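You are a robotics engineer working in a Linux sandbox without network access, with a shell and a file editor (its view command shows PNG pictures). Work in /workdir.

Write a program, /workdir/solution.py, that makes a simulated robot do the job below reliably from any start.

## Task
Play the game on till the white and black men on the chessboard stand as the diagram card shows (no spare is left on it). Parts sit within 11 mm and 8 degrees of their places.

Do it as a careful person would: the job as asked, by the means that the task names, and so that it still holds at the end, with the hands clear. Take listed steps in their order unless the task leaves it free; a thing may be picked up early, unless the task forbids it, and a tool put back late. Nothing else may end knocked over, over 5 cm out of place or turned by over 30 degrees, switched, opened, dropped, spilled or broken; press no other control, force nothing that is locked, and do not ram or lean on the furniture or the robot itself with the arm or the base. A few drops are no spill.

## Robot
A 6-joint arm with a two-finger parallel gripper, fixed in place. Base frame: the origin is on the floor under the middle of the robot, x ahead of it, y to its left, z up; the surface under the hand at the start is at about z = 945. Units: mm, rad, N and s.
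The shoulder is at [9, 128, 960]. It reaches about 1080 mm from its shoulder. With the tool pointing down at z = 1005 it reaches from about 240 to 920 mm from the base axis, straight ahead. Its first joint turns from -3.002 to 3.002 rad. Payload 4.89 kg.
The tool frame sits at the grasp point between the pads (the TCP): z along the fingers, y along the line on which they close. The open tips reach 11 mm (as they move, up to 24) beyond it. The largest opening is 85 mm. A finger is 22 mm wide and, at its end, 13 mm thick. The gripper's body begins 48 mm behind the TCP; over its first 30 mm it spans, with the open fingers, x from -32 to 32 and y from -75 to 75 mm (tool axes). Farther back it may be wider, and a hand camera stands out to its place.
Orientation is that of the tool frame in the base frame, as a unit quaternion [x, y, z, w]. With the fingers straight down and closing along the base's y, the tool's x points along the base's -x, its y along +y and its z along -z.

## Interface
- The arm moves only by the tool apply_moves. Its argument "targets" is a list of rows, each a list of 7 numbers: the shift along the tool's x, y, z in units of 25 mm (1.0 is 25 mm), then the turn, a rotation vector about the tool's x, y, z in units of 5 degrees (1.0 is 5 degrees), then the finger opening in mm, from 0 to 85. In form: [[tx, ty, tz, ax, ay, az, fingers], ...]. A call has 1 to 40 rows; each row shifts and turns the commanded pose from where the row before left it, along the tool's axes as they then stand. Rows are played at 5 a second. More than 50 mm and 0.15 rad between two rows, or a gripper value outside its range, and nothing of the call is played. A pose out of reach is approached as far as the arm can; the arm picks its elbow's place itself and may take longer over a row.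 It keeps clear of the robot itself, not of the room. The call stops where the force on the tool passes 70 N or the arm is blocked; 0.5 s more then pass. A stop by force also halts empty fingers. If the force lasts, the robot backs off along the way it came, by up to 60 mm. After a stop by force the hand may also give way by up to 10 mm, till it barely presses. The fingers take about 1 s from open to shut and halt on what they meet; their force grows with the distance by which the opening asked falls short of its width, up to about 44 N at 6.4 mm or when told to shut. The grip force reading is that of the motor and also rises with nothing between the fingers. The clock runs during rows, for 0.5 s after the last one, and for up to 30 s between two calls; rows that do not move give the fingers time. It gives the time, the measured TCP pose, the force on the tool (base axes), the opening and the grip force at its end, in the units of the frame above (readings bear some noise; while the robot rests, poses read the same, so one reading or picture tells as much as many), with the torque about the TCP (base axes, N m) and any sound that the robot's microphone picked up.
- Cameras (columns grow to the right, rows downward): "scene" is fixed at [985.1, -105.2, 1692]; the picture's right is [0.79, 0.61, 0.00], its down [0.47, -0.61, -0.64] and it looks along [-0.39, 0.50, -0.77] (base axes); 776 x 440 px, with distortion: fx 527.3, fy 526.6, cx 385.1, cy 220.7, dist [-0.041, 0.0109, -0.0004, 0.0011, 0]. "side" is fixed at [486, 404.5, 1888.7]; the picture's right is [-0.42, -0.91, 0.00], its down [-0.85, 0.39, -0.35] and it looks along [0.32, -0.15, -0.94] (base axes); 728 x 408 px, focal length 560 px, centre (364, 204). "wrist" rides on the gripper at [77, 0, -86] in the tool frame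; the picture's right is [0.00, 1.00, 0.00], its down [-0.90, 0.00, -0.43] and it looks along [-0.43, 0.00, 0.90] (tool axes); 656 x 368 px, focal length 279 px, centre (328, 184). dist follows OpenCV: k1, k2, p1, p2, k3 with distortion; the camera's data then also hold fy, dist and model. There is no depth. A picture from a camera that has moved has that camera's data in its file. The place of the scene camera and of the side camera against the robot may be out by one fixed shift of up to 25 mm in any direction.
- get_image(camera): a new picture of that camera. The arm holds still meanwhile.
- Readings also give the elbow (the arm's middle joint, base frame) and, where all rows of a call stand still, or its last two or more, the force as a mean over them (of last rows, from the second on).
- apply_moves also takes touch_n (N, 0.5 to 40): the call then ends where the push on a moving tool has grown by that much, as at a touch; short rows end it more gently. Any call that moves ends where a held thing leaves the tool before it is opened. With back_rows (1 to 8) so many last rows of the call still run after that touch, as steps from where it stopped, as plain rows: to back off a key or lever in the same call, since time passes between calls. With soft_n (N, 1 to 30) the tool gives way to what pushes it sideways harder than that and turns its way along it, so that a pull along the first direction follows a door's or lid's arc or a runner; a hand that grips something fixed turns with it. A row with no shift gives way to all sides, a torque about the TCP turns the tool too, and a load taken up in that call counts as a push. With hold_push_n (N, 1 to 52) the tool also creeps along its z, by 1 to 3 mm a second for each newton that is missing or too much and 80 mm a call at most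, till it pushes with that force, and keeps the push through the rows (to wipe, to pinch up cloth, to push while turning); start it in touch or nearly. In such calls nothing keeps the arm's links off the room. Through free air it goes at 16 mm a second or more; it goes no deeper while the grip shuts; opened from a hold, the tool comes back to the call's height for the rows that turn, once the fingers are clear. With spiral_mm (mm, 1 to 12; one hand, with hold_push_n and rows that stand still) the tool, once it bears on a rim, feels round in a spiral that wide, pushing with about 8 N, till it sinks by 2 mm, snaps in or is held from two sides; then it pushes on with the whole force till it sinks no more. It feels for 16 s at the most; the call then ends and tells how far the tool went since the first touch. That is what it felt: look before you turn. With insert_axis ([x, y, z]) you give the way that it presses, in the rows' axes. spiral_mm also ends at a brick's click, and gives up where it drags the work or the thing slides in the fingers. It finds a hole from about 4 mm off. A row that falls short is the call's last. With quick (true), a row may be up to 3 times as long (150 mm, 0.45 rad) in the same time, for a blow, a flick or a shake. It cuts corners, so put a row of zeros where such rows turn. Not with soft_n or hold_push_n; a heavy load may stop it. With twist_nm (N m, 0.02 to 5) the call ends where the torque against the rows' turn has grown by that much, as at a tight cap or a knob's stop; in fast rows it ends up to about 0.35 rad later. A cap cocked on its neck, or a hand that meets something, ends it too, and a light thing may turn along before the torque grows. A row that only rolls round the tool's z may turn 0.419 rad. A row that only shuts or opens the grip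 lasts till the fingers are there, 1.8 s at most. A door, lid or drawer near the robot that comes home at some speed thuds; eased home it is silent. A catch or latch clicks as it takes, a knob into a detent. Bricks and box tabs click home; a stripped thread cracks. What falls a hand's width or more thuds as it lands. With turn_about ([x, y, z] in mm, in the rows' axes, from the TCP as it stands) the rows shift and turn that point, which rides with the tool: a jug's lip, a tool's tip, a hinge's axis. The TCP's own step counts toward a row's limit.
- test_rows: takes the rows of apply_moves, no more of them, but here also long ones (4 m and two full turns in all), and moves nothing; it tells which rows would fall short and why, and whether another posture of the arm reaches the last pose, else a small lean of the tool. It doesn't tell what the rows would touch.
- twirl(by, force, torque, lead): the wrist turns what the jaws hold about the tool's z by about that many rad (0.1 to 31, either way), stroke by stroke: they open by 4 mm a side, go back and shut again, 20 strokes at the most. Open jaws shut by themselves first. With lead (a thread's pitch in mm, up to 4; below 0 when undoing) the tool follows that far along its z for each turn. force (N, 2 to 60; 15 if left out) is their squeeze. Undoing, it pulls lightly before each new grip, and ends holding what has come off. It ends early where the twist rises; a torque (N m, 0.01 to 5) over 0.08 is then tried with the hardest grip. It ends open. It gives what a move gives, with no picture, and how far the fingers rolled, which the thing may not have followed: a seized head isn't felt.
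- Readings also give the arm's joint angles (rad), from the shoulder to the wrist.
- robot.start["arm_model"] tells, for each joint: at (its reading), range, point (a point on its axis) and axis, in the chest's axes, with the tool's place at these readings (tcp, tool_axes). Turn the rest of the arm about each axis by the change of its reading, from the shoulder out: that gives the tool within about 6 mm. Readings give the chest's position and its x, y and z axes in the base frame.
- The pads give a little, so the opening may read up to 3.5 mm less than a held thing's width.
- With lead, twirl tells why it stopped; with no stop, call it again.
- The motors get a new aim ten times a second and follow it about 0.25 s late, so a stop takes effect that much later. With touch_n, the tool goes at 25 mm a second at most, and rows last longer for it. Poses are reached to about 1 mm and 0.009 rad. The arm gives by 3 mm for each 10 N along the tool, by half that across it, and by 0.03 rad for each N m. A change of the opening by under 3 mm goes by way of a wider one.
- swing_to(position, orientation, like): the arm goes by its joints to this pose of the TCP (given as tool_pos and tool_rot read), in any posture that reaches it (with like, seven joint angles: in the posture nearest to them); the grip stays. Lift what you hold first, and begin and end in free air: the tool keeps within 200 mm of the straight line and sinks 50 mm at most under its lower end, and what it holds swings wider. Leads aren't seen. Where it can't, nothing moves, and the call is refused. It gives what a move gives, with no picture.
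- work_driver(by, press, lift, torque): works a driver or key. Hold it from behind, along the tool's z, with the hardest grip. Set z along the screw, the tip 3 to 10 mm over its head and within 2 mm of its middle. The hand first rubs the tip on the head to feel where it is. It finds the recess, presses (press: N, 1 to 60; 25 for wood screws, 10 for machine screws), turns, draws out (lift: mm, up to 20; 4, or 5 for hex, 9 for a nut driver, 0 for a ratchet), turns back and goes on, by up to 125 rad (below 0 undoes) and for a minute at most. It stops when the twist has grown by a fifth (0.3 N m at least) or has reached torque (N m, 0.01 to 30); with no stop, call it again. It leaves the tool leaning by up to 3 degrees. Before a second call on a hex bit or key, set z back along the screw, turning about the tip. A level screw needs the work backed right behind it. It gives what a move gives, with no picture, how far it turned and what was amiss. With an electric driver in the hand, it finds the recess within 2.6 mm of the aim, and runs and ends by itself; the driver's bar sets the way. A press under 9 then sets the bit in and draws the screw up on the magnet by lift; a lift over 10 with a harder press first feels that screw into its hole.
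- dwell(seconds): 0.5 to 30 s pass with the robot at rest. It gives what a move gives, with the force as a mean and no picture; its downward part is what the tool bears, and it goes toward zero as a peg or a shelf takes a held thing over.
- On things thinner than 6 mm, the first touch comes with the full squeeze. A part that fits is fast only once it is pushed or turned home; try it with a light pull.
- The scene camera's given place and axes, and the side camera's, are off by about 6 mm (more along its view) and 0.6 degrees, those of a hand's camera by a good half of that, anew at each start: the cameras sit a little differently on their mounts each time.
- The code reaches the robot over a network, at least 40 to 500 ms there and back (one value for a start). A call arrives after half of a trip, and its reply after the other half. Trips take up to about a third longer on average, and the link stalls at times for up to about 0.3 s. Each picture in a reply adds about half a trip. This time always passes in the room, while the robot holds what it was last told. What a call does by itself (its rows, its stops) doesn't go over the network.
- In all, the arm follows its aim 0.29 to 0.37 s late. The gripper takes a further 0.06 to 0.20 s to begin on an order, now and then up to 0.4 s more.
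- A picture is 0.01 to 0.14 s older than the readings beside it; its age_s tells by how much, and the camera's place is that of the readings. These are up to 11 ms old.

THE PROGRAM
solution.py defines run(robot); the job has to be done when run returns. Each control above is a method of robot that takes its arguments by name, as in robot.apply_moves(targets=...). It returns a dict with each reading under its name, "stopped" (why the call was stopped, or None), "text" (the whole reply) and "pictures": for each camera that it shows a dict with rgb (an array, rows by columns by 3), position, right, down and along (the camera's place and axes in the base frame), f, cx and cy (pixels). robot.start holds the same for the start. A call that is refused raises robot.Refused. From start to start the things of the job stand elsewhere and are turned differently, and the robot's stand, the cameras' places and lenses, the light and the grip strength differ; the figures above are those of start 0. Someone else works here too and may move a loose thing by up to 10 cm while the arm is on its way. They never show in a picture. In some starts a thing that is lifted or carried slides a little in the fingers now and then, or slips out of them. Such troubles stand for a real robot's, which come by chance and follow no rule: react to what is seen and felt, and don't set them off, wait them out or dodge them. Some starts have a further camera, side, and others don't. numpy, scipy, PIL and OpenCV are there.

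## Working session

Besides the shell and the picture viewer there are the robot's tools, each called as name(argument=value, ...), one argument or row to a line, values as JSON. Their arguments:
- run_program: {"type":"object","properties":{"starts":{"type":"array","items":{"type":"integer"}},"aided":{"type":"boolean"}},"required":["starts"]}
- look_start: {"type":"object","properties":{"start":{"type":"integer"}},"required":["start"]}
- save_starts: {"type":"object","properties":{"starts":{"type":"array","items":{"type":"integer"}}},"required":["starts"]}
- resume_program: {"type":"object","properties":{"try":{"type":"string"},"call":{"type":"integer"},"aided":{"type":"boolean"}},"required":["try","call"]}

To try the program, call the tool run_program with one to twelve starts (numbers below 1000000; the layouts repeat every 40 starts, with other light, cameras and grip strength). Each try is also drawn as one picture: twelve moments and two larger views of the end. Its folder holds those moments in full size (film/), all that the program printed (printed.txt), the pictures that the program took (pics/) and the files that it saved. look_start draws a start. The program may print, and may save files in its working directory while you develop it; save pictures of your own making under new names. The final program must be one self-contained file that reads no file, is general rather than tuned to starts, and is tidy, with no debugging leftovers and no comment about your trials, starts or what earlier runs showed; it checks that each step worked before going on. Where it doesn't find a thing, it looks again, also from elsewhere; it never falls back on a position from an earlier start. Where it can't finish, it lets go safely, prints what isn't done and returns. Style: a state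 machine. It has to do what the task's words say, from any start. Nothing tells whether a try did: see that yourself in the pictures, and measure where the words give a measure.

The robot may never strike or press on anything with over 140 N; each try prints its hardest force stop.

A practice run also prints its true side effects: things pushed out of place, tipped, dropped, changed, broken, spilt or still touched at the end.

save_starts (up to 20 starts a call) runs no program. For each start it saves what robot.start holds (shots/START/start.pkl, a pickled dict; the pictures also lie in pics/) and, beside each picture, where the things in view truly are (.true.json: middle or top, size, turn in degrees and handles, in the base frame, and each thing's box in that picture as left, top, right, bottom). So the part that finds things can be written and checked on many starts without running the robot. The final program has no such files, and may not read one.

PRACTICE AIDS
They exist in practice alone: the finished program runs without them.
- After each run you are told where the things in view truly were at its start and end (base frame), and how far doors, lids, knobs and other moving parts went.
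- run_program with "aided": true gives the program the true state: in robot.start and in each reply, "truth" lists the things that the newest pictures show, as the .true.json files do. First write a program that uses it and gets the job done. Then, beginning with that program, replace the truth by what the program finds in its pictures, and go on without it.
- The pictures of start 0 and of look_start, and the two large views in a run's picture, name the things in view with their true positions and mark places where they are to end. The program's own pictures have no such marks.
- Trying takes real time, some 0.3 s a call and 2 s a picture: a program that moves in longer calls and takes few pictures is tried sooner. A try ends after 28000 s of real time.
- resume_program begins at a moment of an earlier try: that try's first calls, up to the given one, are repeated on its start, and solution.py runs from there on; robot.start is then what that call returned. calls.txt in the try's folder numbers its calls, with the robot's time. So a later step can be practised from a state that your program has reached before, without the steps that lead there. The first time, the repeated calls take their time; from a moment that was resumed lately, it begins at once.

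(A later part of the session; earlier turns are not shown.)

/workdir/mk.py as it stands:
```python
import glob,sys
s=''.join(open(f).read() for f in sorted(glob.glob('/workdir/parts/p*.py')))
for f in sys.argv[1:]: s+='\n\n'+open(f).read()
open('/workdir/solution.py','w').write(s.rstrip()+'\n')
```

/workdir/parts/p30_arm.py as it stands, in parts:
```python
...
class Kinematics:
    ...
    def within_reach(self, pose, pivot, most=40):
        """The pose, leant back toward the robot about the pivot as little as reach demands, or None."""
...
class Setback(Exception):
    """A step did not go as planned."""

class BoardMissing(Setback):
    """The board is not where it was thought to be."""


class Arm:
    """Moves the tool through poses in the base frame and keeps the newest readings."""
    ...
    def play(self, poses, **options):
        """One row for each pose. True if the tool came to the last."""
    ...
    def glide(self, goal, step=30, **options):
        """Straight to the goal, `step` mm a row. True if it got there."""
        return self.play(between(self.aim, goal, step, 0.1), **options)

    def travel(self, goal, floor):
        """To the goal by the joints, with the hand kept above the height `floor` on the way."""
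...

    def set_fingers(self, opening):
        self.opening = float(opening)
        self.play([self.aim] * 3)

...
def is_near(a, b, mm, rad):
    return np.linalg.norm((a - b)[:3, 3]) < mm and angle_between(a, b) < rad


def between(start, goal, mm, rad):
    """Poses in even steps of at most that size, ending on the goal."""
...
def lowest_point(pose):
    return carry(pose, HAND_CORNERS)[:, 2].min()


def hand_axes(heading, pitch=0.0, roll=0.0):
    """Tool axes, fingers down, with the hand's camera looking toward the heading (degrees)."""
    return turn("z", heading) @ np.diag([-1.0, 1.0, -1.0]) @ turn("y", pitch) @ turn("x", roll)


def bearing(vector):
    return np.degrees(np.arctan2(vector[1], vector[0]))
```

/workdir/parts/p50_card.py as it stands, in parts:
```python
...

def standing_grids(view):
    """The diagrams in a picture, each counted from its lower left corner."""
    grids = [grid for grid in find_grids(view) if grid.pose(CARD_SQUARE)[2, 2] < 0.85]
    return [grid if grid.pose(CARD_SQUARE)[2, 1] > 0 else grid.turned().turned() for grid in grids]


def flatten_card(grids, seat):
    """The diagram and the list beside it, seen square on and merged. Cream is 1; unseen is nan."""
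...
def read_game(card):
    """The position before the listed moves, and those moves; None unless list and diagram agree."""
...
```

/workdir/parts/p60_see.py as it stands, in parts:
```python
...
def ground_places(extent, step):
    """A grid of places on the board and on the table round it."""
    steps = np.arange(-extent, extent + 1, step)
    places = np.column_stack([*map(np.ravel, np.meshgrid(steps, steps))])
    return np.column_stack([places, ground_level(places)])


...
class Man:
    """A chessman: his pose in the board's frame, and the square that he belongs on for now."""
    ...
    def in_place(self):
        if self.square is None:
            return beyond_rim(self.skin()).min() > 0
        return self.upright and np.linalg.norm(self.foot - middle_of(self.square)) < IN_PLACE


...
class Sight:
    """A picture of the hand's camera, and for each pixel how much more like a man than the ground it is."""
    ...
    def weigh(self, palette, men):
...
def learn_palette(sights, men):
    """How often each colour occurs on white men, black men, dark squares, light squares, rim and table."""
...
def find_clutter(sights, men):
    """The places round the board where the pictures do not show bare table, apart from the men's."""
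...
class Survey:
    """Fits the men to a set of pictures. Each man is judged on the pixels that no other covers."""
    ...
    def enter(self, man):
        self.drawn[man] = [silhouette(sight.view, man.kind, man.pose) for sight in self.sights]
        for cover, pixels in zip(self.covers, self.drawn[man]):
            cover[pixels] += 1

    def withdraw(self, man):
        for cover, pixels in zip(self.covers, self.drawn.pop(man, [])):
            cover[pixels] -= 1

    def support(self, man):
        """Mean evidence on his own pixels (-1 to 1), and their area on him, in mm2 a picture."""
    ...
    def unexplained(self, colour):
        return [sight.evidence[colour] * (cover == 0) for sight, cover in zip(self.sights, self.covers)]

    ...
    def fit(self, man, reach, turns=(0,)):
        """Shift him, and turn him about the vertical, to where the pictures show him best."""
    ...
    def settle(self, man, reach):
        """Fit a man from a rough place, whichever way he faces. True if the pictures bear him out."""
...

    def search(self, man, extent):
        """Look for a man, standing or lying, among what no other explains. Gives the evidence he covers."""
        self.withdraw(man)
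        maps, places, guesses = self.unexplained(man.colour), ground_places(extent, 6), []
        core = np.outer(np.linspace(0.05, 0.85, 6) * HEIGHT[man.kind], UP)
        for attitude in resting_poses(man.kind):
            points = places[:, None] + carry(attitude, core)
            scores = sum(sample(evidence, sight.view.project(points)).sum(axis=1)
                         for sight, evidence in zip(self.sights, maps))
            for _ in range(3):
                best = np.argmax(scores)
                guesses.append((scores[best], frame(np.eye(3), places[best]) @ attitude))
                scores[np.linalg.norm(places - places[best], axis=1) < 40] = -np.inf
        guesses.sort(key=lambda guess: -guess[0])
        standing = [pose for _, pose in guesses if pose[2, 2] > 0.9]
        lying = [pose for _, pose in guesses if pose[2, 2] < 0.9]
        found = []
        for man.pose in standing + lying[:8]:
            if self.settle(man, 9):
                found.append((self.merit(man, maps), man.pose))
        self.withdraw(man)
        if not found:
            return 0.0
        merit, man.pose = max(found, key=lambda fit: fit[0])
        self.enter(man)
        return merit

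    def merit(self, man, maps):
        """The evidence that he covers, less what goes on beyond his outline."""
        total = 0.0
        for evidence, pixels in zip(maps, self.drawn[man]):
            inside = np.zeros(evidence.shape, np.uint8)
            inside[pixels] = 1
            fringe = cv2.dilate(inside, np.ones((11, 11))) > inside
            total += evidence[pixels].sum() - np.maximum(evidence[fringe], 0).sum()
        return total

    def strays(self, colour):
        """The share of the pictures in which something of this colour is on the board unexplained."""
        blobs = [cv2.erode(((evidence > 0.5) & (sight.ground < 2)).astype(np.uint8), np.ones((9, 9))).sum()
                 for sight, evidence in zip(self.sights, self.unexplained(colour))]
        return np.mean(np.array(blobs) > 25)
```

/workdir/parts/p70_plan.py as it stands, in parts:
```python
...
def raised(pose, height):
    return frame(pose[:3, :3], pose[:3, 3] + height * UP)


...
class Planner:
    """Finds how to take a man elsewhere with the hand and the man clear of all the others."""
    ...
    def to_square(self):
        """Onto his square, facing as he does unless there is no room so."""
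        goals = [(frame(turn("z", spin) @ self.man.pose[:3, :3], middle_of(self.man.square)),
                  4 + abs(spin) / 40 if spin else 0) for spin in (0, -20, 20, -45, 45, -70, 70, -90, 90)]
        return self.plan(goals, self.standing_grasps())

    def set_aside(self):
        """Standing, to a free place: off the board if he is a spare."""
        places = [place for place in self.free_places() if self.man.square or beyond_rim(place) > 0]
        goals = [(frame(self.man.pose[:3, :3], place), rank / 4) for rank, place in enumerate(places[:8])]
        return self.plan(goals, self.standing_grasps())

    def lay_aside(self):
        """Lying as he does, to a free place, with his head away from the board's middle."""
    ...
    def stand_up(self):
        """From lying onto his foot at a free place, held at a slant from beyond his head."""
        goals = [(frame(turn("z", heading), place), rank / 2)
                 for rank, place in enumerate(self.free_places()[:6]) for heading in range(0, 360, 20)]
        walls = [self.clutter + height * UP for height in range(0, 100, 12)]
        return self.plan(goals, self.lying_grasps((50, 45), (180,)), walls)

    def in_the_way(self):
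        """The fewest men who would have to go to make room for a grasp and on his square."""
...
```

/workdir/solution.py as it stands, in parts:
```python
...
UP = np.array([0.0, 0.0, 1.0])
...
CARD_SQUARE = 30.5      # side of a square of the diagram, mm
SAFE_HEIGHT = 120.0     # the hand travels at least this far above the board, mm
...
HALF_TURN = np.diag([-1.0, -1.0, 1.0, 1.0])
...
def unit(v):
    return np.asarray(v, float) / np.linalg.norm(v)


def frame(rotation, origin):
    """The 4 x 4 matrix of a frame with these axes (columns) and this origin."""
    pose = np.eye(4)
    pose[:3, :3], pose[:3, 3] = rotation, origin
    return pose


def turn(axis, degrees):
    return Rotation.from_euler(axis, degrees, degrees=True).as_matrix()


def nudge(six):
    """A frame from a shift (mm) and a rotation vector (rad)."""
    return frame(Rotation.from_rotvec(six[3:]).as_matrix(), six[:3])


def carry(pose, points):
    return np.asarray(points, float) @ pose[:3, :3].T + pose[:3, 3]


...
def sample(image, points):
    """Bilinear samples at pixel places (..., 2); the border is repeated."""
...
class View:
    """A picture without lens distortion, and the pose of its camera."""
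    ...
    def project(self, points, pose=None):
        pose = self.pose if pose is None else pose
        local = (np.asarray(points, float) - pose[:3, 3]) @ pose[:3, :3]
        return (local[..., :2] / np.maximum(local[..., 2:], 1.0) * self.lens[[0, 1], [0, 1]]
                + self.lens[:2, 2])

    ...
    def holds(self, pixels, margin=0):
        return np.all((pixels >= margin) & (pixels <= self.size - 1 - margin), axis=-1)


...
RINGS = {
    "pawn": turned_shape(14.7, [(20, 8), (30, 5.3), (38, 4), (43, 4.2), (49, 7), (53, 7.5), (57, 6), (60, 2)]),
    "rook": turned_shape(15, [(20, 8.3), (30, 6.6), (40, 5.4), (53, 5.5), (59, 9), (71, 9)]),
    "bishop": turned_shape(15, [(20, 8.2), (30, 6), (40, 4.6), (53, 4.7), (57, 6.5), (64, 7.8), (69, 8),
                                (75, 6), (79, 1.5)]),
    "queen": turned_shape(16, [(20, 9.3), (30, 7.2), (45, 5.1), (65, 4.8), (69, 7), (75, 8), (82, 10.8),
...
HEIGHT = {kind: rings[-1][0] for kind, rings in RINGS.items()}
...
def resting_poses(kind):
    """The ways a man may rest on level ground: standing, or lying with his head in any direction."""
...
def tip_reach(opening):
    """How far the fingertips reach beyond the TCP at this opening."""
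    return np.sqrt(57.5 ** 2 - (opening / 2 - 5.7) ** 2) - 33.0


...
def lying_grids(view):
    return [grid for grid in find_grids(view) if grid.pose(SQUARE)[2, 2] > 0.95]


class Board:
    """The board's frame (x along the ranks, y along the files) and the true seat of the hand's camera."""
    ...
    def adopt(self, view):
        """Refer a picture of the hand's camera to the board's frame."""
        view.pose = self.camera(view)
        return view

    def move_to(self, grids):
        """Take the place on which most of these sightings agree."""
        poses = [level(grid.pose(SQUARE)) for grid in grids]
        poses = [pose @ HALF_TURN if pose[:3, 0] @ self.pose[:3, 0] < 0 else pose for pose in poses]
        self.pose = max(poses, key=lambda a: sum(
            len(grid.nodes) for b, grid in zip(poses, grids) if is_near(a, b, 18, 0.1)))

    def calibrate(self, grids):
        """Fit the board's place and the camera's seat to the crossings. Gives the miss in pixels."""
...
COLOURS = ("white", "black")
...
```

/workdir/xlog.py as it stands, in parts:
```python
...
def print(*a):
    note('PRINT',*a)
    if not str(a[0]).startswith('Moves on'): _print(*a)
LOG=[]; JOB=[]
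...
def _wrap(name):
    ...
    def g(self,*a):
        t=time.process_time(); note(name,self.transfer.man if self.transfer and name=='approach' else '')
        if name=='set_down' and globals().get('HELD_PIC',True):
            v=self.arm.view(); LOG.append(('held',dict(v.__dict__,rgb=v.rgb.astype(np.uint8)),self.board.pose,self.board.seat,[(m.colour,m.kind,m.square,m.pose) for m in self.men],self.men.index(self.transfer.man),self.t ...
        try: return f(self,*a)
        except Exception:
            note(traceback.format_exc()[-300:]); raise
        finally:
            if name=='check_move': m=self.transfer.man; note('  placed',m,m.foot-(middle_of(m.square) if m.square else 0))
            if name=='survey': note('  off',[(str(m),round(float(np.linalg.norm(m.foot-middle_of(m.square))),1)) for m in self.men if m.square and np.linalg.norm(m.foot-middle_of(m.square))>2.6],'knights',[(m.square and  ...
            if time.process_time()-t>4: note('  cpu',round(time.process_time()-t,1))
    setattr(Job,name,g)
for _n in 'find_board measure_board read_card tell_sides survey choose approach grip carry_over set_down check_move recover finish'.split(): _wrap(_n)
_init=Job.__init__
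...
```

```bash
cd /workdir && python - <<'E'
p='/workdir/parts/p70_plan.py'; s=open(p).read(); s=s.replace('4 + abs(spin) / 40','7 + abs(spin) / 40'); open(p,'w').write(s)
p='/workdir/parts/p60_see.py'; s=open(p).read()
a=s.index('    def search(self'); b=s.index('    def merit(')
s=s[:a]+'''    def search(self, man, extent):
        """Look for a man, standing or lying, among what no other explains. Gives his merit, 0 if not found."""
        self.withdraw(man)
        maps, places, guesses = self.unexplained(man.colour), ground_places(extent, 6), []
        core = np.outer(np.linspace(0.05, 0.85, 6) * HEIGHT[man.kind], UP)
        for attitude in resting_poses(man.kind):
            points = places[:, None] + carry(attitude, core)
            scores = sum(sample(evidence, sight.view.project(points)).sum(axis=1)
                         for sight, evidence in zip(self.sights, maps))
            for _ in range(3):
                best = np.argmax(scores)
                guesses.append((scores[best], frame(np.eye(3), places[best]) @ attitude))
                scores[np.linalg.norm(places - places[best], axis=1) < 40] = -np.inf
        guesses.sort(key=lambda guess: -guess[0])
        standing = [pose for _, pose in guesses if pose[2, 2] > 0.9]
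        lying = [pose for _, pose in guesses if pose[2, 2] < 0.9]
        merit, best = 0.0, man.pose
        for man.pose in standing + lying[:8]:
            if self.settle(man, 9) and self.merit(man, maps) > merit:
                merit, best = self.merit(man, maps), man.pose
        self.withdraw(man)
        man.pose = best
        if merit:
            self.enter(man)
        return merit

'''+s[b:]
s=s.replace('''    def strays(self''','''    def doubted(self, men):
        """Those of the men who should be well seen, and are not."""
        verdicts = {man: self.support(man) for man in men}
        return [man for man, (support, shown) in verdicts.items() if support < 0.15 and shown > 450]

    def find_spare(self, colour):
        """A man of this colour who is on the board beside those known, or None."""
        merits = {}
        for kind in RINGS if self.strays(colour) > 0.5 else []:
            spare = Man(colour, kind, None)
            merits[spare] = self.search(spare, 150)
            self.withdraw(spare)
        return max(merits, key=merits.get) if any(merits.values()) else None

    def strays(self''')
open(p,'w').write(s)
p='/workdir/parts/p30_arm.py'; s=open(p).read()
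s=s.replace('''    def set_fingers(''','''    def back_off(self, floor):
        """Draw the hand back along its own z till it is above this height."""
        far = (floor - lowest_point(self.aim)) / -self.aim[2, 2]
        if far > 1:
            goal = self.aim @ nudge([0, 0, -far, 0, 0, 0])
            leant = self.chain.within_reach(goal, carry(goal, [0, 0, tip_reach(self.gap)]))
            self.glide(goal if leant is None else leant, 15)

    def set_fingers(''')
s=s.replace('''class BoardMissing(Setback):
    """The board is not where it was thought to be."""


''','')
open(p,'w').write(s)
E
cat > parts/p80_job.py <<'E'
# ---------------------------------------------------------------- the job

# Looks at the board: shift of the aim away from the robot, heading against that way, pitch, distance.
BOARD_LOOKS = [(20, -75, 10, 340), (90, -135, 20, 300), (-80, -20, 20, 300), (20, 70, 10, 340),
               (90, 135, 20, 300), (-10, 0, 10, 380)]
# Looks at the card: the aim, in squares right of and above the diagram's middle, and the distance.
CARD_LOOKS = [(1.5, 1, 310), (1.5, 3.5, 270), (1.5, -0.5, 250), (4, 2.5, 230), (4, -1, 220), (-1, 3, 240),
              (-1, -1, 220), (5, 3, 190), (5, 0, 190)]
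MOST_TRIES = 8          # transfers of one man toward one square
MOST_SETBACKS = 25
MOST_LOOKS_AGAIN = 3    # surveys in a row that show no way on


class Job:
    """The state machine. Each state is a method that returns the next state, or None at the end."""

    def __init__(self, robot):
        self.arm = Arm(robot)
        views = {name: View(picture) for name, picture in robot.start["pictures"].items()}
        self.eye = np.linalg.inv(self.arm.pose) @ views["wrist"].given
        self.fixed_cameras = [name for name in views if name != "wrist"]
        self.views = list(views.values())
        self.board = self.palette = self.clutter = self.moves = self.transfer = None
        self.men, self.lost, self.parked, self.failed_grasps = [], [], [], []
        self.tries = Counter()
        self.setbacks = self.looks_again = 0
        self.holding = self.surveyed = False

    # ---- looking and moving

    @property
    def floor(self):
        return self.board.pose[2, 3] + SAFE_HEIGHT

    def look(self, target, heading, pitch, distance):
        """A picture of the hand's camera aimed at the target, in a list; empty if that is out of reach."""
        axes = hand_axes(heading, pitch)
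        pose = frame(axes, target - axes @ carry(self.eye, [0, 0, distance]))
        pose = self.arm.chain.within_reach(pose, target)
        if pose is None or (self.board and lowest_point(pose) < self.floor):
            return []
        self.arm.opening = 85.0
        self.arm.travel(pose, self.floor if self.board else lowest_point(self.arm.aim))
        return [self.arm.view()]

    def fixed_views(self):
        return [self.arm.view(name) for name in self.fixed_cameras]

    def find_card(self):
        """The pose of the diagram, from the pictures so far or from a look round; or None."""
        views = self.views
        for swing in (0, 0, 45, -45, 90, -90, 130, -130, None):
            grids = [grid for view in views for grid in standing_grids(view)]
            if grids:
                return max(grids, key=lambda grid: len(grid.nodes)).pose(CARD_SQUARE)
            if swing is not None:
                heading = bearing(self.board.pose[:3, 3]) + swing
                target = self.board.pose[:3, 3] + turn("z", heading) @ [250, 0, 200]
                views = self.look(target, heading, -40, 400) + self.fixed_views()
        return None

    def glance(self, man, reach):
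        """One picture from where the hand is, to refit a man. Raises a setback if things are not as thought."""
        survey = Survey([Sight(self.arm.view(), self.board).weigh(self.palette, self.men)], self.men)
        survey.fit(man, reach)
        nearby = [other for other in self.men if np.linalg.norm(other.foot - man.foot) < 150]
        doubted = [man] if survey.support(man)[0] < 0.35 else survey.doubted(nearby)
        if doubted:
            raise Setback(f"{doubted[0]} is not where he was thought to be")
        if not self.lost and any(survey.strays(colour) for colour in COLOURS):
            raise Setback("something stands on the board where nothing was")

    def follow(self, poses, step, **options):
        """Through poses given in the board's frame. True if the tool came to the last."""
        track = [self.arm.aim]
        for pose in poses:
            track += between(track[-1], self.board.pose @ pose, step, 0.06)
        return self.arm.play(track[1:], **options)

    def check_hold(self):
        if abs(self.arm.gap - self.transfer.grasp.width) > 5:
            raise Setback(f"{self.transfer.man} is not in the fingers as he should be")

    def lower(self, pose):
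        """Down till the held man touches, at this pose of the tool or a little under it."""
        self.follow([raised(pose, -4)], 2, touch_n=3)

    def planner(self, man):
        return Planner(self.arm.chain, self.board, man, self.men, self.clutter, self.failed_grasps)

    def next_transfer(self, astray):
        """A transfer for one of these men, or else for a man who is in their way; or None."""
        for man in astray:
            planner = self.planner(man)
            if man.upright:
                transfer = planner.to_square() if man.square else planner.set_aside()
            else:
                transfer = planner.stand_up() or planner.lay_aside()
            if transfer:
                return transfer
        for blocker in (other for man in astray for other in self.planner(man).in_the_way()):
            transfer = blocker.upright and blocker not in self.parked and self.planner(blocker).set_aside()
            if transfer:
                self.parked.append(blocker)
                return transfer
        return None

    # ---- states

    def find_board(self):
        """Get the board's rough place from the pictures so far, or else from a look round."""
        height = self.board.pose[2, 3] if self.board else self.arm.aim[2, 3] - 250
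        for swing in (0, 0, -35, 35, -70, 70, -105, 105, None):
            grids = [grid for view in self.views for grid in lying_grids(view)]
            if grids:
                self.board = self.board or Board()
                self.board.move_to(grids)
                return self.measure_board
            if swing is not None:
                self.views = self.look(turn("z", swing) @ [700, 0, height], swing, 0, 450) + self.fixed_views()
        print("The chessboard was not found.")
        return self.finish

    def measure_board(self):
        """Take pictures of the board from all sides, other ones after each failure, and measure its place."""
        swing, farther = ((0, 0), (25, 30), (-25, 60))[(self.setbacks + self.looks_again) % 3]
        middle, self.views = self.board.pose[:3, 3], []
        for outward, heading, pitch, distance in BOARD_LOOKS:
            self.views += self.look(middle + outward * unit(middle * [1, 1, 0]),
                                    bearing(middle) + np.clip(heading + swing, -135, 135), pitch, distance + farther)
        grids = [grid for view in self.views for grid in lying_grids(view)[:1]]
        if len(grids) >= 3:
            self.board.move_to(grids)
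            if self.board.calibrate(grids) < 0.5:
                return self.read_card if self.moves is None else self.survey
        self.note_setback("the board is not seen clearly")
        return self.find_board if self.setbacks < MOST_SETBACKS else self.finish

    def read_card(self):
        """Take pictures of the card till its diagram and its list of moves agree."""
        card, grids = self.find_card(), []
        for right, above, distance in CARD_LOOKS if card is not None else []:
            target = carry(card, np.array([right, above, 0]) * CARD_SQUARE)
            pitch = np.degrees(np.arcsin(card[2, 2]) - np.arccos(-self.eye[0, 2]))
            for view in self.look(target, bearing(-card[:3, 2]), pitch, distance):
                view.pose = view.given @ self.board.seat
                grids += standing_grids(view)[:1]
            if grids:
                card = grids[0].pose(CARD_SQUARE)
            game = len(grids) > 1 and read_game(flatten_card(grids, self.board.seat))
            if game:
                position, self.moves = game
                self.men = [Man(*man, square) for square, man in position.items()]
                print("Moves on the card:", ", ".join(map(move_name, self.moves)))
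                return self.tell_sides
        print("The diagram card could not be read.")
        return self.look_again

    def tell_sides(self):
        """Count the squares from white's side, and learn the colours of men and board in this light."""
        def contrast(board_pose):
            self.board.pose = board_pose
            bodies = np.array([man.foot + 20 * UP for man in self.men])
            signs = np.array([1 if man.colour == "white" else -1 for man in self.men])
            spots = [self.board.adopt(view).project(bodies) for view in self.views]
            return sum((sample(view.rgb[..., 1], pixels) * view.holds(pixels)) @ signs
                       for view, pixels in zip(self.views, spots))

        self.board.pose = max([self.board.pose, self.board.pose @ HALF_TURN], key=contrast)
        self.palette = learn_palette([Sight(view, self.board) for view in self.views], self.men)
        self.looks_again = 0
        return self.survey

    def survey(self):
        """Find every man, and any spare, in the pictures of the whole board."""
        everyone = self.men + self.lost
        sights = [Sight(view, self.board).weigh(self.palette, everyone) for view in self.views]
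        survey = Survey(sights, self.men)
        missing = [man for man in self.men if not survey.settle(man, 7)]
        for man in missing:
            survey.withdraw(man)
        self.lost = [man for man in missing + self.lost if not survey.search(man, 290) and man.square]
        self.men = [man for man in everyone if man in survey.drawn]
        for colour in () if self.lost else COLOURS:
            while spare := survey.find_spare(colour):
                self.men.append(spare)
                survey.enter(spare)
        self.clutter, self.surveyed = find_clutter(sights, self.men), True
        moved = Survey(sights[-1:], self.men).doubted(self.men)
        if moved:
            raise Setback(f"{moved[0]} is not seen alike in all pictures")
        return self.look_again if self.lost and self.looks_again < MOST_LOOKS_AGAIN else self.choose

    def look_again(self):
        self.looks_again += 1
        return self.measure_board if self.looks_again <= MOST_LOOKS_AGAIN else self.finish

    def choose(self):
        """Put right whoever is off his square; when none is, play the next move."""
        astray = [man for man in self.men if not man.in_place()]
        urgent = [man for man in astray if man not in self.parked]
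        if not urgent:
            urgent, self.parked = astray, []
        if urgent:
            self.transfer = self.next_transfer([man for man in urgent if self.tries[man, man.square] < MOST_TRIES])
            return self.approach if self.transfer else self.look_again
        if self.moves:
            start, end = self.moves.pop(0)
            next(man for man in self.men + self.lost if man.square == start).square = end
            return self.choose
        return self.finish if self.surveyed else self.measure_board

    def approach(self):
        """Hover over the man, and make sure that he and the others still stand as planned for."""
        man, planned = self.transfer.man, self.transfer.man.pose
        self.arm.opening = self.transfer.grasp.taking
        self.arm.travel(self.board.pose @ self.transfer.way_in[0], self.floor)
        self.glance(man, 5)
        if not is_near(man.pose, planned, 2.5, 0.1):
            raise Setback(f"{man} has shifted")
        man.pose = planned
        return self.grip

    def grip(self):
        man = self.transfer.man
        self.tries[man, man.square] += 1
        self.surveyed, self.looks_again = False, 0
        if not self.follow(self.transfer.way_in[1:], 10, touch_n=5):
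            self.failed_grasps.append(self.transfer.grasp.pose)
            raise Setback(f"the hand met something on the way down to {man}")
        self.arm.set_fingers(0)
        self.holding = True
        self.check_hold()
        return self.carry_over

    def carry_over(self):
        arrived = self.follow(self.transfer.way_across[1:-1], 15)
        self.check_hold()
        if not arrived:
            self.failed_grasps.append(self.transfer.grasp.pose)
            raise Setback(f"carrying {self.transfer.man} was cut short")
        return self.set_down

    def set_down(self):
        self.lower(self.transfer.way_across[-1])
        self.transfer.man.pose = self.transfer.goal
        self.check_hold()
        self.arm.set_fingers(self.transfer.grasp.leaving)
        self.holding = False
        if not self.follow(self.transfer.way_out[1:], 15):
            raise Setback("the hand was held up on its way out")
        return self.check_move

    def check_move(self):
        """See that the man stands where he was put. One who was put down lying needs a full survey."""
        if not self.transfer.man.upright:
            return self.measure_board
        self.glance(self.transfer.man, 8)
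        return self.choose

    def recover(self):
        """Take back a man who is still held, get the hand clear, and look at everything again."""
        holding, self.holding = self.holding, False
        if holding and self.arm.gap > 4:
            way = self.transfer.way_across
            passed = np.argmin([np.linalg.norm((self.board.pose @ pose - self.arm.aim)[:3, 3]) for pose in way])
            if 0 < passed < len(way) - 1:
                self.follow(way[passed:0:-1], 15)
                self.lower(way[0])
            self.arm.set_fingers(min(self.arm.gap + 8, 85))
        if self.board:
            self.arm.back_off(self.floor)
        if self.setbacks >= MOST_SETBACKS:
            return self.finish
        return self.measure_board if self.board else self.find_board

    def finish(self):
        undone = [f"{man} was not found" for man in self.lost]
        undone += [f"{man} is not in his place" for man in self.men if not man.in_place()]
        undone += [f"{move_name(move)} was not played" for move in self.moves or []]
        if self.moves is None:
            undone.append("no move was played")
        elif not self.surveyed:
            undone.append("the last position was not checked")
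        print("Not done: " + "; ".join(undone) + "." if undone else "The men stand as the card shows.")
        return None

    def note_setback(self, what):
        print(f"Setback: {what}.")
        self.setbacks += 1


def run(robot):
    job = Job(robot)
    state = job.find_board
    while state:
        try:
            state = state()
        except (Setback, robot.Refused) as setback:
            job.note_setback(setback)
            state = job.recover if job.setbacks <= MOST_SETBACKS + 2 else job.finish
E
python - <<'E'
p='/workdir/parts/p50_card.py'; s=open(p).read()
s=s.replace('''def standing_grids''','''def move_name(move):
    return "-".join(map(square_name, move))


def standing_grids''')
open(p,'w').write(s)
p='/workdir/xlog.py'; s=open(p).read()
s=s.replace("startswith('Moves on')","startswith(('Moves on','The men stand'))").replace("check_move recover","check_move recover look_again")
s=s.replace("if name=='set_down' and globals().get('HELD_PIC',True)","if name=='set_down' and globals().get('HELD_PIC',False)")
open(p,'w').write(s)
E
python t11.py 0 10; python mk.py xlog.py; python -m pyflakes solution.py 2>/dev/null | head
```

```text
0 789 g8 r4.3 l76 t10/10 s0 d17 2s | b1 r3.5 l74 t0/0 s0 d17 1s | e7 r2.3 l14 t0/0 s0 d9 3s | f1 r6.9 l32 t6/0 s0 d13 3s | f8 r6.4 l33 t8/4 s0 d13 2s | e1 r6.8 l14 t6/0 s0 d17 2s | h1 r6.1 l110 t0/0 s0 d13 3s | a7 r7.0 l14 t6/0 s0 d17 2s
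10 715 g8 r4.1 l74 t0/0 s0 d17 1s | b1 r3.5 l74 t0/0 s0 d17 1s | e7 r2.3 l14 t0/0 s0 d9 3s | f1 r7.0 l32 t6/0 s0 d13 3s | f8 r6.8 l32 t12/0 s0 d17 3s | e1 r6.9 l14 t6/0 s0 d17 2s | h1 r5.2 l110 t0/0 s0 d17 3s | a7 r7.0 l14 t6/0 s0 d17 2s
```

```bash
cd /workdir && python - <<'E'
p='/workdir/parts/p80_job.py'; s=open(p).read()
s=s.replace('''        urgent = [man for man in astray if man not in self.parked]
        if not urgent:
            urgent, self.parked = astray, []
        if urgent:
''','''        self.parked = [man for man in self.parked if man in astray]
        urgent = [man for man in astray if man not in self.parked] or self.parked[-1:]
        if urgent:
''')
open(p,'w').write(s)
E
python mk.py xlog.py
```

```text
(no output)
```

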